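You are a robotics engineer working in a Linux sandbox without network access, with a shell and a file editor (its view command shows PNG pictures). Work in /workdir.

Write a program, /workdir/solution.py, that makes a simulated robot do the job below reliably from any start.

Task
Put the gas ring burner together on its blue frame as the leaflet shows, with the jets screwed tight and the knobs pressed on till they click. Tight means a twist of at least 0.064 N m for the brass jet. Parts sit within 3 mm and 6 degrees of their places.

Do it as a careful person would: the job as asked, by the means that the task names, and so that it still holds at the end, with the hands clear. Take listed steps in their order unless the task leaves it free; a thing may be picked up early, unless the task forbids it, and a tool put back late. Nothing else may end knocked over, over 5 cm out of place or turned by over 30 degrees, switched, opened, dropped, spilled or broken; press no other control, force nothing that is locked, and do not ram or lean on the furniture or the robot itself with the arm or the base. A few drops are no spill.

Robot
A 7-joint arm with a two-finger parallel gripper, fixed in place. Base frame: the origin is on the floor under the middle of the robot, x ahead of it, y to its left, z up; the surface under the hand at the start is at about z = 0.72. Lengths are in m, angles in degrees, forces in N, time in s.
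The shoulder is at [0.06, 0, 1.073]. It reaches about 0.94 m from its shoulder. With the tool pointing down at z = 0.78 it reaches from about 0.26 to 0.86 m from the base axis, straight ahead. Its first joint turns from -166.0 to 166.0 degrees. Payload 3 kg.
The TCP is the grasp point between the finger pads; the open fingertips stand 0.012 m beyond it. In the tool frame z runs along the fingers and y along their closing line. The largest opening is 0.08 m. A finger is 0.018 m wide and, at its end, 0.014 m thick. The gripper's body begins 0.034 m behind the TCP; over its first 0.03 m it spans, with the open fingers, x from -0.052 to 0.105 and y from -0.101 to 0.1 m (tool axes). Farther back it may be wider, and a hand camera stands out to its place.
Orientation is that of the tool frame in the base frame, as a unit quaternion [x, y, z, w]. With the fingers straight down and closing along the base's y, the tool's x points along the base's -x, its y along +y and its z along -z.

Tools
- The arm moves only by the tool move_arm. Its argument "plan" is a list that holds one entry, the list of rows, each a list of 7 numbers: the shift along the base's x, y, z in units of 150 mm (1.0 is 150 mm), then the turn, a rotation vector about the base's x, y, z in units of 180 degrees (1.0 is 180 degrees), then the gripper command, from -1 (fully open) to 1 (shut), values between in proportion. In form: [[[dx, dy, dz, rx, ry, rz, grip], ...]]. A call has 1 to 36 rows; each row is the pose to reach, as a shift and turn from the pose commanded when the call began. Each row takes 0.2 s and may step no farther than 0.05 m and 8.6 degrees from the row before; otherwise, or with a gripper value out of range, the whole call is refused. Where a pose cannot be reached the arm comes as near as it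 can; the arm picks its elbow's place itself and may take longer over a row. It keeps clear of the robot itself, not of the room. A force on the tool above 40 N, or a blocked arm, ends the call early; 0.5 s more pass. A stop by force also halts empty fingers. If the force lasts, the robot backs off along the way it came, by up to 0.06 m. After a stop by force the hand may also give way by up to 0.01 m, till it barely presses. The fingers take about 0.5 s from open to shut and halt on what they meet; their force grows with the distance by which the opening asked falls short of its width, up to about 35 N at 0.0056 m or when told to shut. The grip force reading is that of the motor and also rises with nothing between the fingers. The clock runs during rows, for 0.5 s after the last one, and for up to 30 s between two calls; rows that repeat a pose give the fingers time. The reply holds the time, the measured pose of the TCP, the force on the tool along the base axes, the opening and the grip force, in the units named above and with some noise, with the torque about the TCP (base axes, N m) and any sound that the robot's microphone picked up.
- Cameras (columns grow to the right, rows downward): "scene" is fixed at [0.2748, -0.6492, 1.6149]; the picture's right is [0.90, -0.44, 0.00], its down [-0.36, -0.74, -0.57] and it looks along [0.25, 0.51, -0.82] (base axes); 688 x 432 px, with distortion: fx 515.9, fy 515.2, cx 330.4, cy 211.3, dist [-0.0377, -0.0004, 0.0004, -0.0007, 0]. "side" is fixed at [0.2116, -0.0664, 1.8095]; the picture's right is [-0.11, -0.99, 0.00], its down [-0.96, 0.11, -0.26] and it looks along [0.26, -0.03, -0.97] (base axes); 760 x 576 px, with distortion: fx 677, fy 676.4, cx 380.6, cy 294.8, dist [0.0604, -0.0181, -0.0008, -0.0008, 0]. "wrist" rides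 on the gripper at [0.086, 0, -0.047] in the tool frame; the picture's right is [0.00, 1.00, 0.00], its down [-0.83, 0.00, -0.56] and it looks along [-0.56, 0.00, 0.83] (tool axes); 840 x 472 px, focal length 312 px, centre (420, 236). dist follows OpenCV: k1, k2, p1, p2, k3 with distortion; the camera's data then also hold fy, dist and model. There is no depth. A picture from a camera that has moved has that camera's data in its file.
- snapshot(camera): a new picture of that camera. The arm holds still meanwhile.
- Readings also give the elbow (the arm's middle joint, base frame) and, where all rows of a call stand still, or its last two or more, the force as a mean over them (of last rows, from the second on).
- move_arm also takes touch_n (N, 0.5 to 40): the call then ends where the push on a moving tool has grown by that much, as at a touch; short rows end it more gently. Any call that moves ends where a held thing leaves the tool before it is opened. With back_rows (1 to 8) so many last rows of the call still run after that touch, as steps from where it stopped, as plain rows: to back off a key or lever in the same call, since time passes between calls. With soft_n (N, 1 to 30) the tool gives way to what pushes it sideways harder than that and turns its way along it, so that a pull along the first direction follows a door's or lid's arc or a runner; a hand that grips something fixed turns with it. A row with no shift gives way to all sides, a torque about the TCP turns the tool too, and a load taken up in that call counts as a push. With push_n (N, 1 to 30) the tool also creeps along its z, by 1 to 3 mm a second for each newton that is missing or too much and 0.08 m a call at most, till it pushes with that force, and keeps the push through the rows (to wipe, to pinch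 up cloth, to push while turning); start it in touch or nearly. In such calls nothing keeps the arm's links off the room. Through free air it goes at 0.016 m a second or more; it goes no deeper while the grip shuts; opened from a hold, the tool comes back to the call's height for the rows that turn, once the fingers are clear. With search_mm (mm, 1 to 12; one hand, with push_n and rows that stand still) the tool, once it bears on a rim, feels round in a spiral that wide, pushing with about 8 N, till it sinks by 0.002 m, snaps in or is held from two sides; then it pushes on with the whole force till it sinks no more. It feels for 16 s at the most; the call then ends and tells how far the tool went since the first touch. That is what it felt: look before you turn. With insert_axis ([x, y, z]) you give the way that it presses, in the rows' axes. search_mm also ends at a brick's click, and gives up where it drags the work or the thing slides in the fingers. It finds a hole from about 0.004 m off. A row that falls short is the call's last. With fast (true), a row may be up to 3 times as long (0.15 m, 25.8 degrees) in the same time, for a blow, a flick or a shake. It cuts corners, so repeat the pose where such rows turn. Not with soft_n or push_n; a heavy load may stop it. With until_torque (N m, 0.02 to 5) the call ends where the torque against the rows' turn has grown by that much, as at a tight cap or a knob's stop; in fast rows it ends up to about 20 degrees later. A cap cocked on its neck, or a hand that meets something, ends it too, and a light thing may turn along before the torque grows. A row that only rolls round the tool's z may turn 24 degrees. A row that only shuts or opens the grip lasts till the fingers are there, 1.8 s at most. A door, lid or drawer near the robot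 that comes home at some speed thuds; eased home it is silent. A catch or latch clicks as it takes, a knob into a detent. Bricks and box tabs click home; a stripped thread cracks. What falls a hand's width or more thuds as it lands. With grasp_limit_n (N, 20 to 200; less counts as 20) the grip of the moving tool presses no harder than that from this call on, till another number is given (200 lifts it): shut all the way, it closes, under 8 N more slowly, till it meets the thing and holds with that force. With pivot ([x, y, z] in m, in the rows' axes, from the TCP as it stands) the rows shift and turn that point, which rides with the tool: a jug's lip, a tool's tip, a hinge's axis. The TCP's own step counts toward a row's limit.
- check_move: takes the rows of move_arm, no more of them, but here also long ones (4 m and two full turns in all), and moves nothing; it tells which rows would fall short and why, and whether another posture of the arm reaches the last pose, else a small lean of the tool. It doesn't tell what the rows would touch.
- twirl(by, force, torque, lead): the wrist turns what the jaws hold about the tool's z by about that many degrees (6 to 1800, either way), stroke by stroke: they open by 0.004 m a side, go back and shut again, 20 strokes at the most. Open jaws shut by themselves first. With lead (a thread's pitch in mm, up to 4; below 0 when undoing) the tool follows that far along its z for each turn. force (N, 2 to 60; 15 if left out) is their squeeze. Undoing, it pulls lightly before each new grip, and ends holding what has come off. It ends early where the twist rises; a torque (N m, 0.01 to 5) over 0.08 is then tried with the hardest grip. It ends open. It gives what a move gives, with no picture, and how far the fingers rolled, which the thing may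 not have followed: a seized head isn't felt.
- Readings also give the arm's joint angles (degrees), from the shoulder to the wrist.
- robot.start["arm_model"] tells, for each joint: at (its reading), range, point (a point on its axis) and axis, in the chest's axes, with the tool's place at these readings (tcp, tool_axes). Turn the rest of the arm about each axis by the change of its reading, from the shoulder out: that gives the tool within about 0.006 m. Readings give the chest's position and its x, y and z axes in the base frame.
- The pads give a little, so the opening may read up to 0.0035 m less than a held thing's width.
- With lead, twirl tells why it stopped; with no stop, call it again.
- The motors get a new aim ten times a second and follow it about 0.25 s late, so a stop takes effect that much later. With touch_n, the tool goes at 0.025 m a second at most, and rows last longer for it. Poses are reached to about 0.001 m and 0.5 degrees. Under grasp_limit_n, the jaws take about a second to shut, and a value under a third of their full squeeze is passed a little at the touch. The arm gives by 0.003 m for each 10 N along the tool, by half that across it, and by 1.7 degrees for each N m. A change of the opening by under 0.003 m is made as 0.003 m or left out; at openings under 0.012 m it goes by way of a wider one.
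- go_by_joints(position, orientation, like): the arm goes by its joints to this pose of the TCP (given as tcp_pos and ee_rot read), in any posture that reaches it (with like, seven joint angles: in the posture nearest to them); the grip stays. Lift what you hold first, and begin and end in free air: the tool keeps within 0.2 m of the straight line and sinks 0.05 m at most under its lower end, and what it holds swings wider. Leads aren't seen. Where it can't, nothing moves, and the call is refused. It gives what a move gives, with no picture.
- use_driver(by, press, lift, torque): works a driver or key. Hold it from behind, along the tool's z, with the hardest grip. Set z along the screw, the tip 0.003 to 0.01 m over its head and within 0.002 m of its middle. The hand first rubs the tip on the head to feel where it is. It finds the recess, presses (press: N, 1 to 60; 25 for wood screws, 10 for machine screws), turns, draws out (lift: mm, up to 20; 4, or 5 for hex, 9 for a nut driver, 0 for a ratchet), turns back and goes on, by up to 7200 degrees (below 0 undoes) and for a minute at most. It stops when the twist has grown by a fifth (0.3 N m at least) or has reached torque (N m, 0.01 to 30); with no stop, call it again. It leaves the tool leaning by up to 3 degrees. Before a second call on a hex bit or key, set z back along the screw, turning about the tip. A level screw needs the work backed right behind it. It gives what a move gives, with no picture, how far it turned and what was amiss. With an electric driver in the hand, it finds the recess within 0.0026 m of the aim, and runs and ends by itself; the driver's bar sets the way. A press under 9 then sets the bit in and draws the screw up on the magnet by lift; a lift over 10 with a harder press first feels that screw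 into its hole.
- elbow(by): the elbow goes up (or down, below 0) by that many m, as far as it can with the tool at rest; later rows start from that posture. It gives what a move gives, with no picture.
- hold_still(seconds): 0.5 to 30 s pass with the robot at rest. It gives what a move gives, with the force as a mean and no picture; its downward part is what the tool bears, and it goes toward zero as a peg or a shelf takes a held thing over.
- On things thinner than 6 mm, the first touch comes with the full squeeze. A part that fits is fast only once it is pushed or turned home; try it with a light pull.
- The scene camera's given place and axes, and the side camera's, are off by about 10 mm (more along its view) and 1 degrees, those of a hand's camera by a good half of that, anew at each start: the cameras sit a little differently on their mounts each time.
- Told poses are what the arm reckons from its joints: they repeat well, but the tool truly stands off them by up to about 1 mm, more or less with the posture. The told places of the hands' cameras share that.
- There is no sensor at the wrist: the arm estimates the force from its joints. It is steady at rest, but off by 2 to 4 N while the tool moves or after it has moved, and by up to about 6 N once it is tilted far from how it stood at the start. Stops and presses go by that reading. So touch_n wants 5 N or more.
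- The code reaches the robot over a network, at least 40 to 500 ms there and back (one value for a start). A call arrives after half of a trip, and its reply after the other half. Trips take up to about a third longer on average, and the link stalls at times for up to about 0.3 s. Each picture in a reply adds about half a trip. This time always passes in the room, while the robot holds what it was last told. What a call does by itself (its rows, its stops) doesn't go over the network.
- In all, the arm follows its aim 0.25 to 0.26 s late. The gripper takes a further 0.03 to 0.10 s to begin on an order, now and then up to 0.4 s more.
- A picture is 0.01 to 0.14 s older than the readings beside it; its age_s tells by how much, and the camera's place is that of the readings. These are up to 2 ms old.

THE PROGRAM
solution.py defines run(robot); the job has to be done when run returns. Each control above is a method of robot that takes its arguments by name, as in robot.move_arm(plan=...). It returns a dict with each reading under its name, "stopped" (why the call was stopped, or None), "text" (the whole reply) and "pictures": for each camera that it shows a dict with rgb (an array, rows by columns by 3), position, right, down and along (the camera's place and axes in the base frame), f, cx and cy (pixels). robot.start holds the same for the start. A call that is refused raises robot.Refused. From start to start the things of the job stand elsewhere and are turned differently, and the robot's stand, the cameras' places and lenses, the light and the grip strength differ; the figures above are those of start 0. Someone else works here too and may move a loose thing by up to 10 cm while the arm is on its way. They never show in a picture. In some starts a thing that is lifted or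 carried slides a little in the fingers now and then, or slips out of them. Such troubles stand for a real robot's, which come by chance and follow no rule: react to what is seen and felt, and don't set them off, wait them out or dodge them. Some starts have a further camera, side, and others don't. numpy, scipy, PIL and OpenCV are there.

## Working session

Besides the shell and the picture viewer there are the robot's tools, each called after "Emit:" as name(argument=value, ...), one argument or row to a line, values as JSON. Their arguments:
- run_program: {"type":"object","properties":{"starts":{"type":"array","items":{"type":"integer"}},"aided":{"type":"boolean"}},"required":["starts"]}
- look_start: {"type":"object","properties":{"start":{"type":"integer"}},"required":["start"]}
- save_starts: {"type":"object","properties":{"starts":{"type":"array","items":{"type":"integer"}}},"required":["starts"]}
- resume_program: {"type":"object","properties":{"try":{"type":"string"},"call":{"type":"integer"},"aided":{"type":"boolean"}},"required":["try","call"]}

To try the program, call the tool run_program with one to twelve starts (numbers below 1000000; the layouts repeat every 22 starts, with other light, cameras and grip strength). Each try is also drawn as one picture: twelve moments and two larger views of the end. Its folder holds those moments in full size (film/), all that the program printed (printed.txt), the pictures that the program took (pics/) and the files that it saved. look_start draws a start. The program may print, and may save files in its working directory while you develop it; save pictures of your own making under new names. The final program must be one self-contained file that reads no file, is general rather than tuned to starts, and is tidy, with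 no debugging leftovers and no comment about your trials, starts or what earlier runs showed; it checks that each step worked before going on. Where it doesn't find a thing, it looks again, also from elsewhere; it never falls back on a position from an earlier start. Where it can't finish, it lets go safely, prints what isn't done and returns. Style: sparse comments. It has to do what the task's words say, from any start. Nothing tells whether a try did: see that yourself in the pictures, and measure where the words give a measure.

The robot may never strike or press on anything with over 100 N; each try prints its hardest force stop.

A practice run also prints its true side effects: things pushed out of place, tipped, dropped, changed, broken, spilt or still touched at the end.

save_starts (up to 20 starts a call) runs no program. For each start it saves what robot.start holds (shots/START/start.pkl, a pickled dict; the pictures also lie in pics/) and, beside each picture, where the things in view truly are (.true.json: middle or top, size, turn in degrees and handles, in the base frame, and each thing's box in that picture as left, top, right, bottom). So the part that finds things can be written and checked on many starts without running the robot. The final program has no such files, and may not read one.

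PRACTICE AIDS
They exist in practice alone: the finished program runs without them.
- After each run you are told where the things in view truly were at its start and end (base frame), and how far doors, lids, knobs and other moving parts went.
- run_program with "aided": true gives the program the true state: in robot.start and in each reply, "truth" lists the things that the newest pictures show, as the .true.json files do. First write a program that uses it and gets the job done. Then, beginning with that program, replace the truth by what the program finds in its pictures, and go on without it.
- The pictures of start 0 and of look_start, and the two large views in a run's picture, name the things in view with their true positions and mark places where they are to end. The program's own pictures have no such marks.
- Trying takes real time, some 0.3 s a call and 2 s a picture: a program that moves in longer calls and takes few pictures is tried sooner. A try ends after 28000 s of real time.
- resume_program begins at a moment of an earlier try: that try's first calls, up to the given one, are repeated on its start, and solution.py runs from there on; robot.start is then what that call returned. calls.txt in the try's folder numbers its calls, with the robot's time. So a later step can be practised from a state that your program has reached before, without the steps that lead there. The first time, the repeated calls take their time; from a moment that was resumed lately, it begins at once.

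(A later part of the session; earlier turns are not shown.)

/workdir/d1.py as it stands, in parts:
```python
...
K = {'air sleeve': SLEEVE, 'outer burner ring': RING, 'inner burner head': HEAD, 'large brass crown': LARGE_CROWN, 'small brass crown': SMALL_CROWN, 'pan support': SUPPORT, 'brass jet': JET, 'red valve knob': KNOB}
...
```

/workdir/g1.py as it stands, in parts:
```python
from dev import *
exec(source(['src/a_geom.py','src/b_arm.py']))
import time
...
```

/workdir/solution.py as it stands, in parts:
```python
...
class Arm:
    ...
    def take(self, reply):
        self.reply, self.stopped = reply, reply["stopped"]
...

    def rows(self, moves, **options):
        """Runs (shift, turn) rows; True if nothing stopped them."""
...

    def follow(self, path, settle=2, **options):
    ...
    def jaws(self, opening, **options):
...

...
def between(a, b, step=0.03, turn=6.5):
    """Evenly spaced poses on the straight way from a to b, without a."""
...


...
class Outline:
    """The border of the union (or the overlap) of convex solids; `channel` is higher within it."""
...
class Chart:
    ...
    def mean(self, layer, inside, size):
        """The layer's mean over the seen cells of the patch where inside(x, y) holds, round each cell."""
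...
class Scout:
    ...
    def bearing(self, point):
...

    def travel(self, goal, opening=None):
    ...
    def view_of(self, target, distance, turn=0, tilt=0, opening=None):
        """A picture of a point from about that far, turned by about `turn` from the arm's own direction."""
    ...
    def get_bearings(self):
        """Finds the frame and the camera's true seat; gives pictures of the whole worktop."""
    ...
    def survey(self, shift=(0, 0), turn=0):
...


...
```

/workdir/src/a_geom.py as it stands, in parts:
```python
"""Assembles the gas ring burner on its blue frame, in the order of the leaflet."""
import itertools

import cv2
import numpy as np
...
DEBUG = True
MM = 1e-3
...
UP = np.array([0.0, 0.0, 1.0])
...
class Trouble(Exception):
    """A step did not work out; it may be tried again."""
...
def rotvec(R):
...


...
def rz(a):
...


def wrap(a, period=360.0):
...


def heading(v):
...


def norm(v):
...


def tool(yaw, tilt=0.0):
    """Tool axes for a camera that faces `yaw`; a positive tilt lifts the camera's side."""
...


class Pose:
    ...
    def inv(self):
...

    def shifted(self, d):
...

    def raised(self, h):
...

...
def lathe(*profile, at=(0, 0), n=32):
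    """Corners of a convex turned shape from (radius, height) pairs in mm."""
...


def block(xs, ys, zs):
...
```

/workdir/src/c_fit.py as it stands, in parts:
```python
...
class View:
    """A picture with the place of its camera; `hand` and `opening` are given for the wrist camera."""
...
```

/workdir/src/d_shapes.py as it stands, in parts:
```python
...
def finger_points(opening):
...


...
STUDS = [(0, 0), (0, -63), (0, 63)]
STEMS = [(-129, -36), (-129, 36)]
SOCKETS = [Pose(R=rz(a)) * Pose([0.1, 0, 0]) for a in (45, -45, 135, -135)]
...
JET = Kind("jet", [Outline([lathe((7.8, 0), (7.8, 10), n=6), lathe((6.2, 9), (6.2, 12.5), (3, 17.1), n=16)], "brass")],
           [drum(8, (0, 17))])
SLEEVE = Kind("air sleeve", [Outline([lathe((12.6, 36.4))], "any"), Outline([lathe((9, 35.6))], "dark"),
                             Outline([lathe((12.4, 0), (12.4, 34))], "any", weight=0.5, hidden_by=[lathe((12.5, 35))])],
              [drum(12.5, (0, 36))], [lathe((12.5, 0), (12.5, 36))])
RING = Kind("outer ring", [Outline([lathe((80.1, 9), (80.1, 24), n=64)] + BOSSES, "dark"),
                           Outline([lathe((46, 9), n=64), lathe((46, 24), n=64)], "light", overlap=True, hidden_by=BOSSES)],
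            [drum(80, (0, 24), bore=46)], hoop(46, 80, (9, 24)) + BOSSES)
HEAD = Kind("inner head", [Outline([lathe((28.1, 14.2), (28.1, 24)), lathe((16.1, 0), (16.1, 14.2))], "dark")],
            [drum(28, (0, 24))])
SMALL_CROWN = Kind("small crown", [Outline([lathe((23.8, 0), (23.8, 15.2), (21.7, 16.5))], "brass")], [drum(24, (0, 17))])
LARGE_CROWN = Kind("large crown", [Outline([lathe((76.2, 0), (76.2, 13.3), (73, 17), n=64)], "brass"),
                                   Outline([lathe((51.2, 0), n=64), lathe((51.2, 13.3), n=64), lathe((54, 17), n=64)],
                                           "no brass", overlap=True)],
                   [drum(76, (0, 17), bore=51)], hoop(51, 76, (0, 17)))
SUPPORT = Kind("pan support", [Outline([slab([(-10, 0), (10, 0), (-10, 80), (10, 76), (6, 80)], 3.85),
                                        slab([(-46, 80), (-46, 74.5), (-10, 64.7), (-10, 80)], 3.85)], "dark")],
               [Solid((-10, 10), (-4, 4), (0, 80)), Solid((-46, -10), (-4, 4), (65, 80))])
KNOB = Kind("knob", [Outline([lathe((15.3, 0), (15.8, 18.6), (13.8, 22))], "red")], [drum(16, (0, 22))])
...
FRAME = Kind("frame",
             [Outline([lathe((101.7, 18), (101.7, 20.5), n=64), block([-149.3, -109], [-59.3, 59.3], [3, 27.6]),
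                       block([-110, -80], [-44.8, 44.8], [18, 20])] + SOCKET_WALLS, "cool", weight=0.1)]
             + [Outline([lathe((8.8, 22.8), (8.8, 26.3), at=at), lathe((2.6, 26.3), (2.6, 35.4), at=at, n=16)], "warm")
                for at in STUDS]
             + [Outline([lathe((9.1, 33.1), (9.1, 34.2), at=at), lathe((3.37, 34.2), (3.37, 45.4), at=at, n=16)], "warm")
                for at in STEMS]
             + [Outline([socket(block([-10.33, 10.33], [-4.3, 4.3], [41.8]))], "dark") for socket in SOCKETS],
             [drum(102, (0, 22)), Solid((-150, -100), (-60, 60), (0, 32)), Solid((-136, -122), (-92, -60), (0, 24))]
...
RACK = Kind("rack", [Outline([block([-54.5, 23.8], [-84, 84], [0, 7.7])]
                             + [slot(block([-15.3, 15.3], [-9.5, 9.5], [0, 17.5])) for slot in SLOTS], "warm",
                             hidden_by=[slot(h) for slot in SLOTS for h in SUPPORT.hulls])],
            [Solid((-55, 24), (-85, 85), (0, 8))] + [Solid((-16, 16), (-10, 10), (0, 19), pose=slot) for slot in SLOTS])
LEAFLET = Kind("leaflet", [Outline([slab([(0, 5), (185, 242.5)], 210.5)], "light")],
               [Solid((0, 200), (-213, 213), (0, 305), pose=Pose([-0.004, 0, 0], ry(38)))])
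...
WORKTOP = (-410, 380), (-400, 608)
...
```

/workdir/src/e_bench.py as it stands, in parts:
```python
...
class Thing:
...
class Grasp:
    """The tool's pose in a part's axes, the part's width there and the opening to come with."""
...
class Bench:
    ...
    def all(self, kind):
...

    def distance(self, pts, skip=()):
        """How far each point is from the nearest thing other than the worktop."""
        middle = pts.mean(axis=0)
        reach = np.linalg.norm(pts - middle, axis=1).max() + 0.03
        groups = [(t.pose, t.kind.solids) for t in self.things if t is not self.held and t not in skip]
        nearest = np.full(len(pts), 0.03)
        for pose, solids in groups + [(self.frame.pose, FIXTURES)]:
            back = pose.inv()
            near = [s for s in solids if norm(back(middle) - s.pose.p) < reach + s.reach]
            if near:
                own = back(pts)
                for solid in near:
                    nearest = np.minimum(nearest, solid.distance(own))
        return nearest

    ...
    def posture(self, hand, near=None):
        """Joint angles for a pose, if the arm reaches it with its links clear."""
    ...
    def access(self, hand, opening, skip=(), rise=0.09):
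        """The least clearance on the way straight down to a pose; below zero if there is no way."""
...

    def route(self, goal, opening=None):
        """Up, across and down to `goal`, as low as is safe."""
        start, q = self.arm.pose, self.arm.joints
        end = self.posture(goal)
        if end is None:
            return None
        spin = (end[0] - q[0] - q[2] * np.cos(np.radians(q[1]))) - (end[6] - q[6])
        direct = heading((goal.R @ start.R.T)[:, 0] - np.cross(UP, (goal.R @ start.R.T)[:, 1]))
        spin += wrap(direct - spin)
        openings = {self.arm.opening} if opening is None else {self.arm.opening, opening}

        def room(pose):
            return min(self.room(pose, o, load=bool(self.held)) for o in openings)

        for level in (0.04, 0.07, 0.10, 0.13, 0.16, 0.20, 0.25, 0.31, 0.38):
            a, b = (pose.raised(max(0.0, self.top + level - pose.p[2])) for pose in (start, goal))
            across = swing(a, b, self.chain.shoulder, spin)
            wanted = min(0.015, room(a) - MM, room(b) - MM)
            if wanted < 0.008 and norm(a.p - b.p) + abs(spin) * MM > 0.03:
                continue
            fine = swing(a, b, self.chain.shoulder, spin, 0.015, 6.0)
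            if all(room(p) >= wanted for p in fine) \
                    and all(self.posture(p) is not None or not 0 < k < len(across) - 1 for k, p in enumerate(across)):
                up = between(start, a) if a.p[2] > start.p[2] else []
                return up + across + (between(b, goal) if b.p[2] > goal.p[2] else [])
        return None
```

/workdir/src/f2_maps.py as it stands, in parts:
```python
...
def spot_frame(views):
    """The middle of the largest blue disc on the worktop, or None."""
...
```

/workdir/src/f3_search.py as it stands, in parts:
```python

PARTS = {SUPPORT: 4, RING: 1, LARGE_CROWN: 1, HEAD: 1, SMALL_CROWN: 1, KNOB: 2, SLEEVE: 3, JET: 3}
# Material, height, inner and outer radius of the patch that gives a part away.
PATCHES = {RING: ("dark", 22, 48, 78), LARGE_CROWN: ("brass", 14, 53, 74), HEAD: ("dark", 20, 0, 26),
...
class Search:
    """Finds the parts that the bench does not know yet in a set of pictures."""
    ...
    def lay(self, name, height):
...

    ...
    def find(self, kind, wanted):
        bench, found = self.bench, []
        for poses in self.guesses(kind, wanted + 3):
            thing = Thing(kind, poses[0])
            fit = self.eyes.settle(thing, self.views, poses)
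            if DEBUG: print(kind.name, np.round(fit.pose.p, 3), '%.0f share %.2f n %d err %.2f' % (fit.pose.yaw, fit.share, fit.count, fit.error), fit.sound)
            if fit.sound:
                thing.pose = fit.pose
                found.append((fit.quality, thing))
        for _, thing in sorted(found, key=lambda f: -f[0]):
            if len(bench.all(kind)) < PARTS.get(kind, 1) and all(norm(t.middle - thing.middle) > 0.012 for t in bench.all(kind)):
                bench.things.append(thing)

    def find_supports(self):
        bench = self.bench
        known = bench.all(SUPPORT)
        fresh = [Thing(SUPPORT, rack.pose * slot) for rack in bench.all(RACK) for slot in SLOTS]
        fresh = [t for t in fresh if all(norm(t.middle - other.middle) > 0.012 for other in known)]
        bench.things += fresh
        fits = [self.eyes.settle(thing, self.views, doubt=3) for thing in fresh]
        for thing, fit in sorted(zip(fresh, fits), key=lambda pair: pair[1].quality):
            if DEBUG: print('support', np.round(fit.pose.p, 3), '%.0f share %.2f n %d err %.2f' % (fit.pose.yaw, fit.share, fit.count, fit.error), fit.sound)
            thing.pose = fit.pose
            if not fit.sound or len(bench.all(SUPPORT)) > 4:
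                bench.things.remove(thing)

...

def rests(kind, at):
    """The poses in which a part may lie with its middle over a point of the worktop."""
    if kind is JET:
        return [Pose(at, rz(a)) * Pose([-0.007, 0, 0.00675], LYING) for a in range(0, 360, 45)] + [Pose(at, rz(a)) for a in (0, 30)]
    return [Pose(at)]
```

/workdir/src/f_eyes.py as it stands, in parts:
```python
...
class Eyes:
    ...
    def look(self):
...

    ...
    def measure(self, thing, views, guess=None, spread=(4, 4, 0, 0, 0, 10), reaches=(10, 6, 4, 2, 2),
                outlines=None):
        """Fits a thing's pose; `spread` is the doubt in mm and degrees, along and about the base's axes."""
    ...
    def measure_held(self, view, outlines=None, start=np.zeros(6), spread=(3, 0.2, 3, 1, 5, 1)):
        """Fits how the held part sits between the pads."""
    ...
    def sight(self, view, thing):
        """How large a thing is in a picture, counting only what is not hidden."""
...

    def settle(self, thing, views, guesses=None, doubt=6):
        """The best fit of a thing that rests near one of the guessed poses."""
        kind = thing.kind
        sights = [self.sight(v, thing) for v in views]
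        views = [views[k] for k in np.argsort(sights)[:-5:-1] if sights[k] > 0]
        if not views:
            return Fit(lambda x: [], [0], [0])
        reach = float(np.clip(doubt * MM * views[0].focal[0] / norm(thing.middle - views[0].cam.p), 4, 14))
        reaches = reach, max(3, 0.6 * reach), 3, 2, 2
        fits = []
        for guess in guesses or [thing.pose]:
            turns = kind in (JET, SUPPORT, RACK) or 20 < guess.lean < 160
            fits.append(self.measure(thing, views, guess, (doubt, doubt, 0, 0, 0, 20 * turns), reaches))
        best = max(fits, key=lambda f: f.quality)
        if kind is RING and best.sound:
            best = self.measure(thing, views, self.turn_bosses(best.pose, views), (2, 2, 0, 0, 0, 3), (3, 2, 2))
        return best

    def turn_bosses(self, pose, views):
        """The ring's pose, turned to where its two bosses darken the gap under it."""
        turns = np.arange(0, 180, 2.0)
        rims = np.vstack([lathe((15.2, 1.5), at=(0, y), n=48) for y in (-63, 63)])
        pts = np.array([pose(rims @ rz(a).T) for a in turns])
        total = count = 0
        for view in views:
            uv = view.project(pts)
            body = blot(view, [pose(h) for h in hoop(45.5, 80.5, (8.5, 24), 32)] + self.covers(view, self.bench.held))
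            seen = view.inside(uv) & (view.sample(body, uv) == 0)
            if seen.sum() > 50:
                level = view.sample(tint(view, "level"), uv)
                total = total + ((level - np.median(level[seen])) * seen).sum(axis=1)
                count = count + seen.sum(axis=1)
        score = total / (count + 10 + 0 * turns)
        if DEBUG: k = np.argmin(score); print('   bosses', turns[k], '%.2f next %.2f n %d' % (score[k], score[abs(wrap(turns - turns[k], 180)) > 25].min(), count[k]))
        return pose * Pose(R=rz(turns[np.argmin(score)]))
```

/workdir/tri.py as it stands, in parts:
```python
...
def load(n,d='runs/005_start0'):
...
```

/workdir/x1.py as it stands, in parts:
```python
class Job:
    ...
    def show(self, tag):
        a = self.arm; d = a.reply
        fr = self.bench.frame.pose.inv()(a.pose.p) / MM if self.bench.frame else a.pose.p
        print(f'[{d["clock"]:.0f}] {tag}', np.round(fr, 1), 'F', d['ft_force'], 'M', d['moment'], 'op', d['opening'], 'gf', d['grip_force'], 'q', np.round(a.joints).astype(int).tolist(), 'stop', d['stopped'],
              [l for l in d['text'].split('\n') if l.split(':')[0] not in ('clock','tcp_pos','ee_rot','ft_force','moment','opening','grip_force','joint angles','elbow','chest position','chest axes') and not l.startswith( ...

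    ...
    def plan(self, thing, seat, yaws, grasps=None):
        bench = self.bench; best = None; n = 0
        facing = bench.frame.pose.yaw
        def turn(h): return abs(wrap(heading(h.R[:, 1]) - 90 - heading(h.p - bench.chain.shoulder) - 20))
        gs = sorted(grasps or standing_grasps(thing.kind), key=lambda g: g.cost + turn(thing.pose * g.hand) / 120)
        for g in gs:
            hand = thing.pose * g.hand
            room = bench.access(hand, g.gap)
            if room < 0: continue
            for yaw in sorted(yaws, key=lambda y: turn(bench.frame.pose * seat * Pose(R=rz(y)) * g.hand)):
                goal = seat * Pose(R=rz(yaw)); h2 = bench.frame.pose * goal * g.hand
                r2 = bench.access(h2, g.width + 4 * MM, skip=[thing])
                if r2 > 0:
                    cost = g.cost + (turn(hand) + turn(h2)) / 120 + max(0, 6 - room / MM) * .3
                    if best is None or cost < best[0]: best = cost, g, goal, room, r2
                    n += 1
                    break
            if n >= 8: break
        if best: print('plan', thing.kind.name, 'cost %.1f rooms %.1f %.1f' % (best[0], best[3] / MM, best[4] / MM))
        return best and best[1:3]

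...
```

View /workdir/v/m.png

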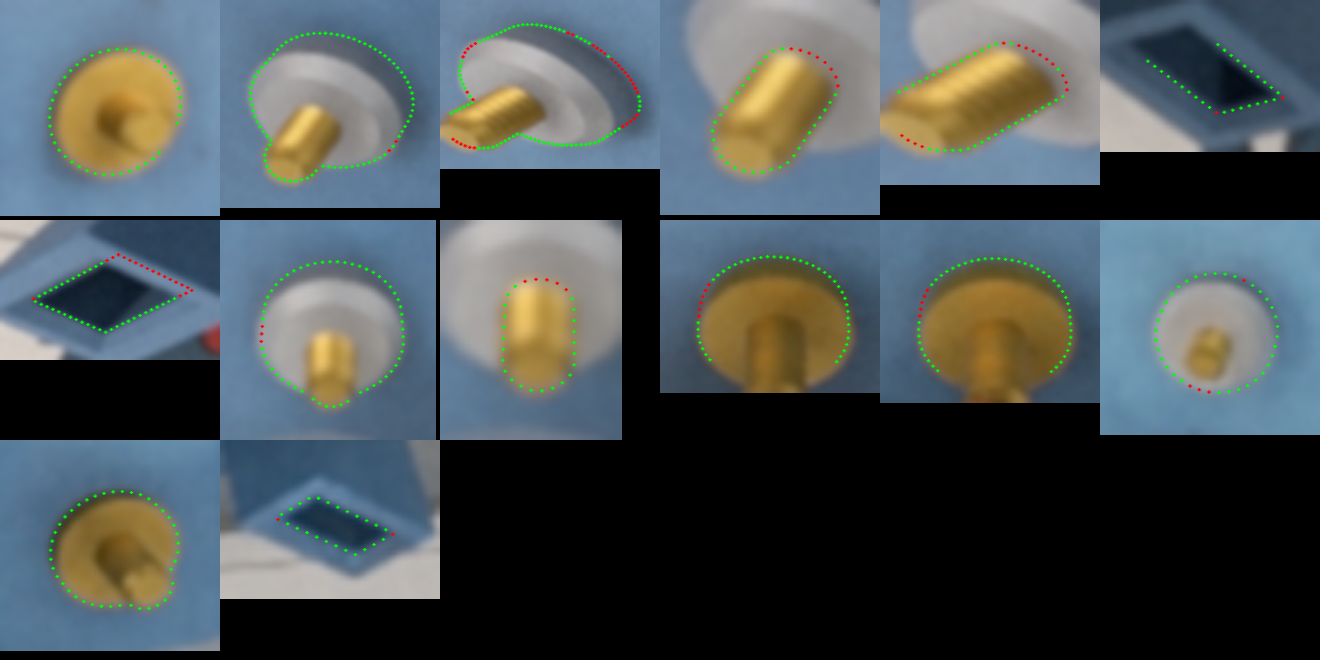

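```bash
cd /workdir && python - <<'E'
s=open('src/d_shapes.py').read()
s=s.replace('''             + [Outline([lathe((8.8, 22.8), (8.8, 26.3), at=at), lathe((2.6, 26.3), (2.6, 35.4), at=at, n=16)], "warm")
                for at in STUDS]
             + [Outline([lathe((9.1, 33.1), (9.1, 34.2), at=at), lathe((3.37, 34.2), (3.37, 45.4), at=at, n=16)], "warm")
                for at in STEMS]
             + [Outline([socket(block([-10.33, 10.33], [-4.3, 4.3], [41.8]))], "dark") for socket in SOCKETS],''','''             + [Outline([lathe((8.6, 22), (8.6, 26.5), (7.6, 28), at=at), lathe((2.8, 28), (2.8, 35), (2.1, 36), at=at, n=16)],
                        "warm") for at in STUDS]
             + [Outline([lathe((9, 30.8), (9, 34.1), at=at), lathe((3.5, 34), (3.5, 45), (2.8, 46), at=at, n=16)], "brass")
                for at in STEMS]
             + [Outline([socket(block([-10.35, 10.35], [-4.35, 4.35], [41.9]))], "dark") for socket in SOCKETS],''')
open('src/d_shapes.py','w').write(s)

s=open('src/e_bench.py').read()
s=s.replace('''    def distance(self, pts, skip=()):
        """How far each point is from the nearest thing other than the worktop."""
        middle = pts.mean(axis=0)
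        reach = np.linalg.norm(pts - middle, axis=1).max() + 0.03
''','''    def loose(self, kind=None):
        return [t for t in self.things if t.kind in PARTS and t.seat is None and t is not self.held and kind in (None, t.kind)]

    def distance(self, pts, skip=(), most=0.03):
        """How far each point is from the nearest thing other than the worktop."""
        middle = pts.mean(axis=0)
        reach = np.linalg.norm(pts - middle, axis=1).max() + most
''').replace("np.full(len(pts), 0.03)","np.full(len(pts), most)")
s=s.replace('''    def route(self, goal, opening=None):''','''    def twist(self, hand):
        """What it costs that the wrist is turned away from the arm's own direction."""
        return abs(wrap(heading(hand.R[:, 1]) - 110 - heading(hand.p - self.chain.shoulder))) / 120

    def plan(self, thing, grasps, goals):
        """The cheapest grasp that can take a part and leave it at one of goals(grasp), and that goal; or None."""
        best, least = None, np.inf
        for grasp in sorted(grasps, key=lambda g: g.cost + self.twist(thing.pose * g.hand)):
            hand = thing.pose * grasp.hand
            cost = grasp.cost + self.twist(hand)
            if cost > least - 0.3:
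                break
            room = self.access(hand, grasp.gap)
            if room < 0:
                continue
            cost += 0.5 * max(0, 5 - room / MM)
            for extra, goal in goals(grasp):
                if cost + extra >= least:
                    break
                room = self.access(goal * grasp.hand, grasp.width + 3 * MM, [thing])
                total = cost + extra + 0.3 * max(0, 3 - room / MM)
                if room > 0 and total < least:
                    best, least = (grasp, goal, total), total
        return best

    def free_spots(self, thing):
        """Places on the worktop with room round them and within easy reach, the handiest first."""
        size, frame = thing.kind.radius, self.frame.pose
        spots = frame(block(np.arange(WORKTOP[0][0] + 60 + size / MM, 80, 25), np.arange(-350, 500, 25), [0]))
        free = self.distance(spots + 0.01 * UP, [thing], 0.2) - size
        out = np.linalg.norm((spots - self.chain.shoulder)[:, :2], axis=1)
        way = np.linalg.norm(spots - thing.middle, axis=1) + np.linalg.norm(spots - frame.p, axis=1)
        cost = way + 8 * np.maximum(0, 0.08 - free) + 3 * np.maximum(0, abs(out - 0.48) - 0.08)
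        return [spots[k] for k in np.argsort(cost) if free[k] > 0.025 and 0.32 < out[k] < 0.7]

    def route(self, goal, opening=None):''')
open('src/e_bench.py','w').write(s)

s=open('src/f3_search.py').read()
line="PARTS = {SUPPORT: 4, RING: 1, LARGE_CROWN: 1, HEAD: 1, SMALL_CROWN: 1, KNOB: 2, SLEEVE: 3, JET: 3}\n"
s=s.replace(line,'')
s=s[:s.index('\n\ndef rests')]
open('src/f3_search.py','w').write(s)
s=open('src/d_shapes.py').read()
s+='''

class Seat:
    """Where a part belongs, in the frame's axes; it starts to go in `entry` mm higher."""

    def __init__(self, kind, pose, height, entry, turns=range(0, 360, 15)):
        self.kind, self.pose, self.entry, self.turns = kind, pose.raised(height * MM), entry * MM, turns


SEATS = ([Seat(JET, Pose([x * MM, y * MM, 0]), 28, 8) for x, y in STUDS]
         + [Seat(SLEEVE, Pose([x * MM, y * MM, 0]), 22, 23) for x, y in STUDS]
         + [Seat(RING, Pose(), 49, 9, (0, 180)), Seat(HEAD, Pose(), 49, 9),
            Seat(SMALL_CROWN, Pose(), 67, 6), Seat(LARGE_CROWN, Pose(), 67, 6)]
         + [Seat(SUPPORT, socket, 23, 20, (0,)) for socket in SOCKETS]
         + [Seat(KNOB, Pose([x * MM, y * MM, 0]), 36, 10.3) for x, y in STEMS])
PARTS = Counter(seat.kind for seat in SEATS)
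LYING = np.array([[0, 0, 1], [1, 0, 0], [0, 1, 0]], float)


def rests(kind, at):
    """The poses in which a part may rest with its middle over a point."""
    if kind is JET:
        lying = Pose([-0.007, 0, 0.00675], LYING)
        return [Pose(at, rz(a)) * lying for a in range(0, 360, 45)] + [Pose(at, rz(a)) for a in (0, 20, 40)]
    return [Pose(at)]
'''
open('src/d_shapes.py','w').write(s)
s=open('src/a_geom.py').read()
s=s.replace("import itertools\n","import itertools\nfrom collections import Counter\n")
open('src/a_geom.py','w').write(s)
E
cat > src/g_grasps.py <<'E'


# ---------------------------------------------------------------- ways to hold the parts

AROUND = range(0, 360, 15)
LEANS = (0, -10, 10, -20, 20, -30, 30, -40, 42)


def tip_depth(tilt):
    """How far the fingers' lowest corner lies under the TCP, in mm."""
    return 12 * np.cos(np.radians(tilt)) + 9 * abs(np.sin(np.radians(tilt)))


def pinch(point, yaw, tilt, tips, x=0.0):
    """The tool with the fingertips `tips` mm high and `point` (mm) at `x` across the pads."""
    R = tool(yaw, tilt)
    rise = tips + tip_depth(tilt) - point[2]
    z = -(rise + R[2, 0] * x) / R[2, 2]
    return Pose((np.array(point) - R @ [x, 0, z]) * MM, R)


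def both_gaps(hands, width):
    """Each (hand, cost) with a roomy opening and, for tight places, a narrow one."""
    return [Grasp(hand, width, width + play, cost + extra) for hand, cost in hands for play, extra in ((14, 0), (7, 0.2))]


def mounting_grasps(kind):
    """Grasps with which an upright part can be mounted, in its own axes."""
    if kind in (RING, LARGE_CROWN):
        middle, width, z, tips = (63, 34, 16, 8) if kind is RING else (63.7, 25, 11, 7)
        return both_gaps([(Pose(R=rz(a)) * pinch((0, middle, z), yaw, tilt, tips), abs(tilt) / 5)
                          for a in AROUND for yaw in (0, 180) for tilt in (0, -10, 10, -20)], width)
    if kind is SUPPORT:
        return both_gaps([(pinch((-3, 0, 70), yaw, tilt, 59), abs(tilt) / 10) for yaw in (0, 180) for tilt in LEANS], 8)
    if kind is JET:
        return both_gaps([(pinch((0, 0, 6), yaw, 0, 1.8), 0) for yaw in range(0, 360, 60)], 13.5)
    width, z, tips = {SLEEVE: (25, 27, 17), HEAD: (56, 20, 14), SMALL_CROWN: (47.6, 12, 7.5), KNOB: (31, 13, 4)}[kind]
    return both_gaps([(pinch((0, 0, z), yaw, tilt, tips), abs(tilt) / 10) for yaw in AROUND for tilt in LEANS], width)


def handling_grasps(thing, top):
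    """Grasps that will do to move a part or to turn it over, in its own axes."""
    kind, pose = thing.kind, thing.pose
    if pose.lean < 10 and kind is not JET:
        return mounting_grasps(kind)
    back = pose.inv() * Pose([0, 0, top])

    def hands(point, yaws, tilts, cost=0.0):
        point = (pose(np.multiply(point, MM)) - top * UP) / MM
        return [(back * pinch(point, yaw, tilt, 1.8, -tilt / 13), cost + abs(tilt) / 50) for yaw in yaws for tilt in tilts]

    if pose.lean < 10:
        return both_gaps(hands((0, 0, 6), pose.yaw + np.arange(0, 360, 60), LEANS), 13.5)
    along = heading(pose.R[:, 2])
    return both_gaps(hands((0, 0, 5), (along, along + 180), (45, 40, 35, 20, 10, 0, -10, -20, -25)), 15.2) \
        + both_gaps(hands((0, 0, 8.5), (along + 90, along - 90), LEANS[:6], 1.0), 17)
E
cat > src/i_handle.py <<'E'


# ---------------------------------------------------------------- taking parts up and setting them down

class Handler(Scout):
    def take_stock(self, views):
        """Measures the loose parts that the pictures show, and forgets those that are no longer there."""
        bench, eyes = self.bench, self.eyes
        for thing in bench.loose():
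            if max(eyes.sight(v, thing) for v in views) > 3:
                fit = eyes.settle(thing, views, doubt=4)
                if DEBUG and not fit.sound: print('  gone?', thing.kind.name, '%.2f %d' % (fit.share, fit.count), 'sight %.1f' % max(eyes.sight(v, thing) for v in views))

    def inspect(self, thing, hand, opening):
        """Measures a part from just short of the grasp; True if it is about where it was thought to be."""
        bench, eyes = self.bench, self.eyes
        stands = [hand.shifted(way * far) for far in (0.07, 0.1, 0.14) for way in (-hand.R[:, 2], UP)]
        stands = [p for p in stands if bench.room(p, opening) > 0.005 and bench.posture(p) is not None]
        if stands:
            self.travel(stands[0], opening)
            views = [eyes.look()]
        else:
            views = [self.view_of(thing.middle, 0.18, opening=opening)]
        foot = np.r_[thing.middle[:2], bench.top]
        guesses = [thing.pose] + (rests(JET, foot) if thing.kind is JET else [])
        fit = eyes.settle(thing, views, guesses, turn=False)
        if DEBUG: print('  inspect', thing.kind.name, np.round((fit.pose([0, 0, thing.kind.height / 2]) - thing.middle) / MM, 1), 'share %.2f n %d err %.2f' % (fit.share, fit.count, fit.error), self.arm.robot.versus(thing.kind, fit.pose, views[0]))
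        if not fit.sound:
            bench.things.remove(thing)
            raise Trouble(f"the {thing.kind.name} is not where it was", foot)
        before, thing.pose = thing.pose, fit.pose
        self.take_stock(views)
        return norm(before.p - fit.pose.p) < 0.008 and norm(before.R[:, 2] - fit.pose.R[:, 2]) < 0.3

    def pick(self, thing, planner):
        """Takes a part up as planner(thing) says, and gives the goal of that plan."""
        arm, bench = self.arm, self.bench
        plan, steady = planner(thing), False
        for _ in range(3):
            if plan and not steady:
                steady = self.inspect(thing, thing.pose * plan[0].hand, plan[0].gap)
                plan = planner(thing)
        if not plan or not steady:
            raise Trouble(f"the {thing.kind.name} cannot be taken as it lies")
        grasp, goal, _ = plan
        hand = thing.pose * grasp.hand
        self.travel(hand.raised(0.025), grasp.gap)
        if not self.descend(hand):
            arm.shift(0.04 * UP)
            raise Trouble(f"the fingers met something at the {thing.kind.name}")
        arm.jaws(0)
        if DEBUG: print('  shut %.1f of %.1f' % (arm.opening / MM, grasp.width / MM), 'tilt %.0f' % np.degrees(np.arcsin(hand.R[2, 0])), 'cost %.1f' % plan[2], 'grip', arm.reply['grip_force'], 'off', np.round((arm.pose.p - hand.p) / MM, 1))
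        if abs(arm.opening - grasp.width) > 3.5 * MM:
            arm.jaws(max(grasp.gap, arm.opening + 4 * MM))
            arm.shift(0.04 * UP)
            raise Trouble(f"the fingers did not get hold of the {thing.kind.name}")
        bench.held, bench.in_hand, self.width = thing, grasp.hand.inv(), arm.opening
        bench.in_hand.p += (arm.pose.inv() * hand).p * [1, 0, 1]
        if not arm.shift(0.03 * UP, step=0.015):
            raise Trouble(f"the {thing.kind.name} did not come up: {arm.stopped}")
        return goal

    def descend(self, hand, force=8):
        """Goes to a pose, ready to stop at a touch; True if it got there."""
        for more in (0, 3):
            if self.arm.line(hand, step=0.005, touch_n=force + more) or norm(self.arm.pose.p - hand.p) < 1.2 * MM:
                return True
            if DEBUG: print('  touch %.1f above' % ((self.arm.pose.p - hand.p)[2] / MM), self.arm.stopped[:60], self.arm.force)
        return False

    def holding(self):
        return self.bench.held is not None and self.arm.opening > self.width - 4 * MM

    def check_grip(self, view):
        """Brings what is known of the held part's place between the pads up to date."""
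        bench, name = self.bench, self.bench.held.kind.name
        if not self.holding():
            raise Trouble(f"the {name} has slipped out")
        still = self.eyes.measure_held(view, spread=(0.4, 0.2, 0.1, 0.1, 0.3, 0.5))
        slid = self.eyes.measure_held(view)
        if DEBUG: print('  held', *['%s %.2f/%.2f' % (np.round(f.x * [1e3, 1e3, 1e3, 1, 1, 1], 1), f.share, f.error) for f in (still, slid)], self.arm.robot.versus(bench.held.kind, self.arm.pose * bench.in_hand, view))
        if slid.sound and slid.quality > still.quality + 0.15:
            bench.in_hand = slid.pose
        elif still.sound:
            bench.in_hand = still.pose

    def release(self, rise=0.06):
        arm, bench = self.arm, self.bench
        thing = bench.held
        gaps = [self.width + play * MM for play in (12, 8, 5)]
        gap = next((g for g in gaps if bench.room(arm.pose, g) > 2 * MM), self.width + 3.4 * MM)
        thing.pose, bench.held = arm.pose * bench.in_hand, None
        arm.jaws(gap)
        arm.follow(between(arm.pose, arm.pose.raised(0.016), 0.008) + between(arm.pose.raised(0.016), arm.pose.raised(rise)))

    def landing(self, in_hand, kind, spot, R):
        """The part's pose as it comes down on a spot, with the tool's axes R and the fingertips clear."""
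        part = Pose(R=R) * in_hand
        low = min(part(kind.points)[:, 2].min() - 0.5 * MM, (finger_points(0.02) @ R.T)[:, 2].min() - 1.6 * MM)
        return Pose([spot[0], spot[1], spot[2] + part.p[2] - low], part.R)

    def resting_goals(self, thing):
        """For each grasp, places to leave a part: upright where that can be done, else as it lay."""
        spots = self.bench.free_spots(thing)[:24:3]

        def goals(grasp):
            in_hand, found = grasp.hand.inv(), []
            for tilt in (48, 42, 35, 30, 20, 10, 0, -10, -20, -25, -28):
                lean = Pose(R=tool(0, tilt) @ in_hand.R).lean
                if lean < (1 if thing.pose.lean < 10 else 28):
                    found.append((lean / 20, tilt, 0))
            if not found:
                tilt = np.degrees(np.arcsin((thing.pose * grasp.hand).R[2, 0]))
                found.append((5, tilt, -heading((tool(0, tilt) @ in_hand.R)[:, 2])))
            ways = [(cost + abs(wrap(swerve - best)) / 100 + k / 8, spot, tilt, swerve) for cost, tilt, best in found
                    for k, spot in enumerate(spots) for swerve in (0, -45, 45, -90, 90)]
            for cost, spot, tilt, swerve in sorted(ways, key=lambda w: w[0])[:30]:
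                yield cost, self.landing(in_hand, thing.kind, spot, tool(self.bearing(spot) + swerve, tilt))
        return goals

    def rearrange(self, thing):
        """Moves a part to where it is easier to take, and stands it up if it can."""
        def planner(part):
            return self.bench.plan(part, handling_grasps(part, self.bench.top), self.resting_goals(part))

        self.set_down(self.pick(thing, planner))

    def set_down(self, goal):
        arm, bench = self.arm, self.bench
        thing, hand = bench.held, goal * bench.in_hand.inv()
        self.travel(hand.raised(0.02))
        self.check_grip(self.eyes.look())
        hand = self.landing(bench.in_hand, thing.kind, np.r_[goal.p[:2], bench.top], hand.R) * bench.in_hand.inv()
        if not self.descend(hand, 7) and arm.pose.p[2] > hand.p[2] + 0.006:
            arm.shift(0.03 * UP)
            raise Trouble(f"something is in the way of the {thing.kind.name}")
        self.release(0.04)
        if thing.pose.lean < 35:
            thing.pose = Pose([*thing.pose.p[:2], bench.top], rz(thing.pose.yaw))

    def put_aside(self):
        """Leaves the held part on a free spot of the worktop."""
        bench = self.bench
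        thing, grasp = bench.held, Grasp(bench.in_hand.inv(), self.width / MM, 0, 0)
        for _, goal in self.resting_goals(thing)(grasp):
            if bench.access(goal * grasp.hand, self.width + 3 * MM) > 0:
                return self.set_down(goal)
        raise Trouble(f"no place to leave the {thing.kind.name}")
E
cat > src/j_job.py <<'E'


# ---------------------------------------------------------------- the job

TIGHT = 0.08


class Job(Handler):
    def find_parts(self, views, near=None):
        """Searches the pictures, then looks again from more and more places, till no part is missing."""
        def looks():
            yield views
            if near is not None:
                yield [self.view_of(near, 0.3, turn, 10, 0.08) for turn in (-30, 40)]
            for shift, turn in (((0, 0), 0), ((-70, 60), 50), ((40, -50), -50)):
                yield self.survey(shift, turn) + [self.view_of(self.bench.frame.pose([-0.15, 0, 0]), 0.34, turn, 15)]

        for more in looks():
            if more and Search(self.eyes, more).run():
                return True
        return False

    def mounting_plan(self, thing, seat):
        bench = self.bench
        if thing.pose.lean > 10:
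            return None
        poses = [bench.frame.pose * seat.pose * Pose(R=rz(a)) for a in seat.turns]

        def goals(grasp):
            return sorted([(bench.twist(p * grasp.hand), p) for p in poses], key=lambda g: g[0])

        return bench.plan(thing, mounting_grasps(thing.kind), goals)

    def fetch(self, seat):
        """Takes up a part for a seat, and gives the pose in which it is to go there."""
        bench = self.bench
        for _ in range(5):
            things = sorted(bench.loose(seat.kind), key=lambda t: (t.pose.lean > 10, norm(t.middle - bench.chain.shoulder)))
            if not things:
                raise Trouble(f"no {seat.kind.name} is to be seen")
            for thing in things:
                if self.mounting_plan(thing, seat):
                    if thing.kind is RING:
                        self.find_bosses(thing)
                    return self.pick(thing, lambda part: self.mounting_plan(part, seat))
            movable = (t for t in things if bench.plan(t, handling_grasps(t, bench.top), self.resting_goals(t)))
            self.rearrange(next(movable, things[0]))
        raise Trouble(f"the {seat.kind.name} cannot be brought to hand")

    def find_bosses(self, ring):
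        views = [self.view_of(ring.middle, 0.2, turn, -15, 0.08) for turn in (-50, 0, 50)]
        fit = self.eyes.settle(ring, views)
        if DEBUG: print('  ring', '%.2f' % fit.share, self.arm.robot.versus(RING, fit.pose, views[0]))
        if fit.sound:
            ring.pose = fit.pose

    def above(self, goal):
        """How far the held part is over its goal."""
        return (self.arm.pose * self.bench.in_hand).p[2] - goal.p[2]

    def feel_in(self, force, width):
        self.arm.rows([(np.zeros(3), np.zeros(3))] * 3, push_n=force, search_mm=width, insert_axis=[0, 0, -1])
        if DEBUG: self.arm.robot.show('search')

    def insert(self, seat, goal):
        """Lowers the held part onto its seat; True if it went all the way."""
        arm, bench, eyes = self.arm, self.bench, self.eyes
        self.travel((goal * bench.in_hand.inv()).raised(seat.entry + 0.012))
        view = eyes.look()
        self.check_grip(view)
        fit = eyes.measure(bench.frame, [view], spread=(0.4, 0.4, 0.1, 0, 0, 0.1), reaches=(3, 2, 2))
        if DEBUG: print('  frame', np.round(fit.x[[0, 1, 2, 5]] * [1e3, 1e3, 1e3, 1], 2), '%.2f %d' % (fit.share, fit.count))
        if fit.sound:
            goal = fit.pose * bench.frame.pose.inv() * goal
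        hand = goal * bench.in_hand.inv()
        if bench.room(hand, self.width + 3 * MM) < 0.5 * MM or bench.posture(hand) is None:
            raise Trouble(f"the {seat.kind.name} sits badly in the fingers")
        arm.line(hand.raised(seat.entry + 0.004))
        home = {JET: 6 * MM, KNOB: 7 * MM}.get(seat.kind, 1.5 * MM)
        arm.line(hand.raised(-0.003), step=0.004, touch_n=7, settle=1)
        if DEBUG: print('  down %.1f' % (self.above(goal) / MM), bool(arm.stopped), arm.force)
        if self.above(goal) > home and self.holding():
            self.feel_in(10, 3)
            if DEBUG: print('  felt %.1f' % (self.above(goal) / MM), np.round((arm.pose.p - hand.p) / MM, 1))
        if seat.kind is KNOB and self.holding():
            self.feel_in(30, 2)
            if DEBUG: print('  pressed %.1f' % (self.above(goal) / MM), np.round((arm.pose.p - hand.p) / MM, 1))
            home = 1.5 * MM
        if self.above(goal) < home and self.holding():
            return True
        arm.line(Pose(arm.pose.p + (seat.entry + 0.01) * UP, hand.R), step=0.01)
        return False

    def screw(self, seat, goal):
        arm, bench = self.arm, self.bench
        thing, rolled = bench.held, 0
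        thing.pose, bench.held = goal, None
        for _ in range(4):
            arm.take(arm.robot.twirl(by=720, force=20, torque=TIGHT, lead=1.0))
            if DEBUG: arm.robot.show('twirl')
            arm.grip = 1 - arm.opening / 0.04
            if arm.stopped:
                break
            arm.line(Pose(np.r_[arm.pose.p[:2], goal.p[2] + 0.0155], arm.pose.R), touch_n=8)
        if DEBUG: arm.robot.extra(self, goal)
        arm.shift(0.06 * UP, step=0.015)

    def mount(self, seat):
        bench = self.bench
        goal = self.fetch(seat)
        thing = bench.held
        if not any(self.insert(seat, goal) for _ in range(2)):
            raise Trouble(f"the {seat.kind.name} does not go in")
        if seat.kind is JET:
            self.screw(seat, goal)
        else:
            self.release()
        thing.pose, thing.seat = goal, seat
        view = self.eyes.look()
        guesses = [goal * Pose(R=rz(a)) for a in ((0, 20, 40) if seat.kind is JET else (0,))]
        fit = max((self.eyes.measure(thing, [view], g, (0.3, 0.3, 3, 0, 0, 15 * (seat.kind is JET)), (8, 5, 3, 2)) for g in guesses), key=lambda f: f.quality)
        if DEBUG: print('  placed', np.round(fit.x[:3] / MM, 1), '%.2f %d' % (fit.share, fit.count), self.arm.robot.versus(thing.kind, goal, view))

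    def recover(self, trouble):
        arm, bench = self.arm, self.bench
        near = trouble.args[1] if len(trouble.args) > 1 else None
        if self.holding():
            self.put_aside()
        elif bench.held:
            near = np.r_[arm.pose.p[:2], bench.top]
            bench.things.remove(bench.held)
            bench.held = None
        if any(len(bench.all(kind)) < n for kind, n in PARTS.items()):
            self.find_parts([], near)

    def fill(self, seat):
        for _ in range(4):
            try:
                if DEBUG: print('[%.0f s, call %d] %s' % (self.arm.reply['clock'], self.arm.robot.n, seat.kind.name))
                return self.mount(seat)
            except Trouble as trouble:
                print("Trying again:", trouble.args[0])
                self.recover(trouble)
        raise Trouble(f"the {seat.kind.name} could not be mounted")


def run(robot):
    if DEBUG: robot = Spy(robot)
    job = Job(robot)
    try:
        views = job.get_bearings()
        if DEBUG: robot.note(job)
        job.find_parts(views)
        job.bench.floor = job.bench.top + 0.06
        for seat in SEATS:
            job.fill(seat)
        job.view_of(job.bench.frame.pose([-0.03, 0, 0.06]), 0.25)
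    except Trouble as trouble:
        print("Not finished:", trouble.args[0])
    finally:
        if DEBUG: robot.save()
E
cat > spy.py <<'E'


import json
np.set_printoptions(precision=4, suppress=True, linewidth=220)
NAMES = {'air sleeve': SLEEVE, 'outer burner ring': RING, 'inner burner head': HEAD, 'large brass crown': LARGE_CROWN, 'small brass crown': SMALL_CROWN, 'pan support': SUPPORT, 'brass jet': JET, 'red valve knob': KNOB}
import builtins
LOG = open('log.txt', 'w')
def print(*a):
    builtins.print(*a, file=LOG); LOG.flush()
    if not str(a[0]).startswith((' ', '[', 'MOUNT', 'FRAME', 'LEAFLET')): builtins.print(*a)


class Spy:
    def __init__(self, robot):
        self.r, self.start, self.Refused = robot, robot.start, robot.Refused
        self.n, self.log, self.last, self.truth, self.truths = 0, {}, robot.start, list(robot.start.get('truth') or []), {}
        self.log[0] = [self.last['tcp_pos'], self.last['ee_rot'], self.last['opening']]
        self.texts = open('texts.txt', 'w'); self.pic = 0

    def __getattr__(self, name):
        def call(**kw):
            d = getattr(self.r, name)(**kw); self.n += 1
            if 'tcp_pos' in d: self.last = d
            if d.get('truth'): self.truth = d['truth']
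            self.texts.write('#%d %s %s\n   %s\n' % (self.n, name, {k: (len(v[0]) if k == 'plan' else v) for k, v in kw.items()}, ' | '.join(l for l in d['text'].split('\n') if not l.startswith(('chest', 'elbow', 'joints allow')))[:900])); self.texts.flush()
            if self.odd(d, ('stopped', 'fingers rolled', 'strokes', 'mean force')) and name not in ('snapshot', 'elbow'): print('  ~%d' % self.n, self.odd(d, ('stopped', 'mean force')))
            if name == 'snapshot':
                self.log[self.n] = [self.last['tcp_pos'], self.last['ee_rot'], self.last['opening']]; self.truths[self.n] = d.get('truth'); self.pic = self.n
            return d
        return call

    def odd(self, d, more=()):
        return [l for l in d['text'].split('\n') if l and not l.startswith(('clock', 'tcp_pos', 'ee_rot', 'ft_force', 'moment', 'opening', 'grip_force', 'joint angles', 'elbow', 'chest', 'joints allow') + more)]

    def show(self, tag):
        d = self.last
        print('  %s #%d' % (tag, self.n), 'F', d['ft_force'], 'op', d['opening'], self.odd(d))

    def note(self, job):
        print('MOUNT', [*job.eyes.mount.p.tolist(), *rotvec(job.eyes.mount.R).tolist()])
        print('FRAME', [*job.bench.frame.pose.p.tolist(), job.bench.frame.pose.yaw])
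        L = job.bench.things[1].pose
        print('LEAFLET', [*L.p.tolist(), L.yaw])

    def versus(self, kind, pose, view):
        c = pose([-.018, 0, .04]) if kind is SUPPORT else pose([0, 0, kind.height / 2])
        ts = [t for t in self.truth if NAMES.get(t['name']) is kind]
        if not ts: return 'pic %d' % self.pic
        t = min(ts, key=lambda t: norm(t['centre'] - c)); d = (t['centre'] - c) / MM
        R = rz(heading(view.hand.R[:, 1]) - 90)
        y = {RING: wrap(t['yaw'] + 90 - pose.yaw, 180), SUPPORT: wrap(t['yaw'] - pose.yaw)}.get(kind)
        return 'pic %d TRUE %s tilt %d/%.0f' % (self.pic, np.round(d @ R, 1), t['tilt'], pose.lean) + ('' if y is None else ' yaw %.0f' % y)

    def extra(self, job, goal):
        pass

    def save(self):
        json.dump(self.log, open('hands.json', 'w')); json.dump(self.truths, open('truths.json', 'w'))
E
python - <<'E'
import re
s=open('/workdir/src/f_eyes.py').read()
s=s.replace("def settle(self, thing, views, guesses=None, doubt=6):","def settle(self, thing, views, guesses=None, doubt=6, turn=True):").replace("if kind is RING and best.sound:","if kind is RING and best.sound and turn:").replace("turns = kind in (JET, SUPPORT, RACK) or 20 < guess.lean < 160","turns = kind in (JET, SUPPORT, RACK) or 20 < guess.lean < 160")
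s=s.replace("print('   bosses'","print('  bosses'")
open('/workdir/src/f_eyes.py','w').write(s)
s=open('/workdir/src/f3_search.py').read()
s=s.replace("print(kind.name,","print('  found', kind.name,").replace("print('support',","print('  found support',").replace("if DEBUG: print('  found'","if DEBUG and fit.share > .45: print('  found'")
open('/workdir/src/f3_search.py','w').write(s)
s=open('/workdir/src/i_handle.py').read()
s=s.replace("            if max(eyes.sight(v, thing) for v in views) > 3:\n                fit = eyes.settle(thing, views, doubt=4)","            if max(eyes.sight(v, thing) for v in views) > 3:\n                fit = eyes.settle(thing, views, doubt=4, turn=False)")
open('/workdir/src/i_handle.py','w').write(s)
E
cat > mk.sh <<'E'
cd /workdir && cat src/*.py spy.py $1 > solution.py && python -m pyflakes solution.py 2>/dev/null; python -c "import ast;ast.parse(open('/workdir/solution.py').read())"
E
sh mk.sh
cat > p1.py <<'E'
# offline: plan the whole job on true layouts
from d1 import *
import ld
ld.DEBUG=False
def world(n):
    st=pickle.load(open(f'shots/{n}/start.pkl','rb'))
    class R: start=st
    job=Job(R()); b=job.bench
    fr=pickle.load(open('frames.pkl','rb'))
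    return job,b,fr
if __name__=='__main__':
    job,b,fr=world(0); print(type(fr), fr if not isinstance(fr,dict) else list(fr.items())[:3])
E
python p1.py | cut -c1-600
```

```text
<class 'dict'> [(0, [array([ 0.6558, -0.1752,  0.2471]), array([ 0.6335, -0.1857, -0.3169])]), (1, [array([ 0.7007, -0.0578, 42.8987]), array([ 0.6368, -0.0687,  0.1014])]), (2, [array([ 0.6472, -0.2114, -0.9576]), array([ 0.65  , -0.1791, -0.5251])])]
```

```bash
cd /workdir && grep -h FRAME runs/007_*/printed.txt | sed -E 's/([0-9]\.[0-9]{3})[0-9]*/\1/g' | tr '\n' ' '; python -c "
import pickle;d=pickle.load(open('frames.pkl','rb'));print({k:[round(float(x),2) for x in v[-1]] for k,v in d.items() if k<22})"
```

```text
FRAME [0.649, -0.180, 0.720, -0.081] FRAME [0.649, -0.078, 0.720, 0.146] FRAME [0.649, -0.080, 0.719, -0.026] FRAME [0.649, -0.179, 0.719, 0.020] FRAME [0.586, 0.403, 0.719, 45.054] FRAME [0.650, -0.079, 0.720, 0.053] FRAME [0.650, -0.079, 0.720, 0.010] FRAME [0.650, -0.079, 0.720, 0.011] FRAME [0.658, 0.332, 0.720, 44.963] FRAME [0.650, -0.180, 0.720, -0.032] FRAME [0.650, -0.230, 0.720, -0.003] {0: [0.63, -0.19, -0.32], 1: [0.64, -0.07, 0.1], 2: [0.65, -0.18, -0.53], 3: [0.6, 0.4, 44.76], 4: [0.64, -0.07, -0.15], 5: [0.75, 0.02, -87.4], 6: [0.66, -0.08, -0.05], 7: [0.67, 0.35, 44.85], 8: [0.65, -0.18, 0.35], 9: [0.64, -0.22, 0.19], 10: [0.64, -0.09, -0.26], 11: [0.68, -0.18, 46.05], 12: [0.65, -0.15, 0.42], 13: [0.66, 0.08, 0.53], 14: [0.65, -0.19, 0.45], 15: [0.7, 0.02, -86.29], 16: [0.65, -0.12, 0.34], 17: [0.6, 0.4, 45.04], 18: [0.64, -0.13, -0.25], 19: [0.64, -0.28, -0.36], 20: [0.65, -0.13, 0.3], 21: [0.63, 0.44, 44.67]}
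```

```bash
cd /workdir && cat > p1.py <<'E'
# offline: plan the whole job on true layouts
from d1 import *
import ld
ld.DEBUG=False
def world(n):
    st=pickle.load(open(f'shots/{n}/start.pkl','rb'))
    class R: start=st
    job=Job(R()); b=job.bench
    ms=[spot_frame([View(p)]) for k,p in st['pictures'].items() if k!='wrist']; m=np.mean([x for x in ms if x is not None],0)
    P=Pose([.65,m[1],.72]) if m[1]<.25 else Pose([*(rz(45)@[.70,0,0]*0+rz(45)@[.70,(rz(-45)@m)[1],0])[:2],.72],rz(45))
    b.frame=Thing(FRAME,P); b.things=[b.frame,Thing(LEAFLET,P*Pose([.13,-.012,0]))]
    tr={}
    for f in glob.glob(f'shots/{n}/pics/*.true.json'):
        for t in json.load(open(f))['things']: tr[(t['name'],tuple(t['centre']))]=t
    for t in tr.values():
        k = K[t['name']]; Q = Pose([*t['centre'][:2], .72], rz(t['yaw']))
        if k is JET: Q = Q * Pose(R=rz(-4))*Pose([-.0085, 0, .00675], LYING)
        if k is RING: Q = Q * Pose(R=rz(90))
        if k is SUPPORT: Q = Q * Pose([.018, 0, .008])
        b.things.append(Thing(k, Q))
    s = b.all(SUPPORT)
    b.things.append(Thing(RACK, Pose(np.mean([t.pose.p for t in s], 0) - UP * .008, s[0].pose.R)))
    return job,b
def tilt(h): return round(np.degrees(np.arcsin(h.R[2,0])))
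def dry(n):
    job,b=world(n); out=[]; t0=time.time()
    for seat in SEATS:
        for k in range(5):
            things = sorted(b.loose(seat.kind), key=lambda t: (t.pose.lean > 10, norm(t.middle - b.chain.shoulder)))
            if not things: out.append('unseen'); break
            ps=((t,job.mounting_plan(t,seat)) for t in things); t,p=next(((t,p) for t,p in ps if p),(None,None))
            if p:
                out.append('%s%s'%(seat.kind.name.split()[-1][:2],'(%d)'%tilt(t.pose*p[0].hand) if tilt(t.pose*p[0].hand) else '')); t.pose,t.seat=p[1],seat; break
            ps=((t,b.plan(t, handling_grasps(t, b.top), job.resting_goals(t))) for t in things); t,p=next(((t,p) for t,p in ps if p),(None,None))
            if not p: out.append('STUCK '+seat.kind.name+str(b.frame.pose.inv()(things[0].pose.p))); things[0].seat=seat; break
            out.append('%s%d>%d'%('up' if p[1].lean<35 else 'mv',tilt(t.pose*p[0].hand),tilt(p[1]*p[0].hand)))
            t.pose=Pose([*p[1].p[:2],.72],rz(p[1].yaw)) if p[1].lean<35 else p[1]
        else: out.append('LOOP')
    print(n,'%.0fs'%(time.time()-t0),' '.join(out),flush=True)
if __name__=='__main__':
    for n in sys.argv[1:]: dry(int(n))
E
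(OMP_NUM_THREADS=1 python p1.py $(seq 0 10) > v/a.txt 2>&1 &) ; OMP_NUM_THREADS=1 python p1.py $(seq 11 21) > v/b.txt 2>&1; sleep 15; cat v/a.txt v/b.txt
```

```text
Still running in the background as job /tmp/bash_jobs.1000/50f218f7c43a (pid 2951).
```

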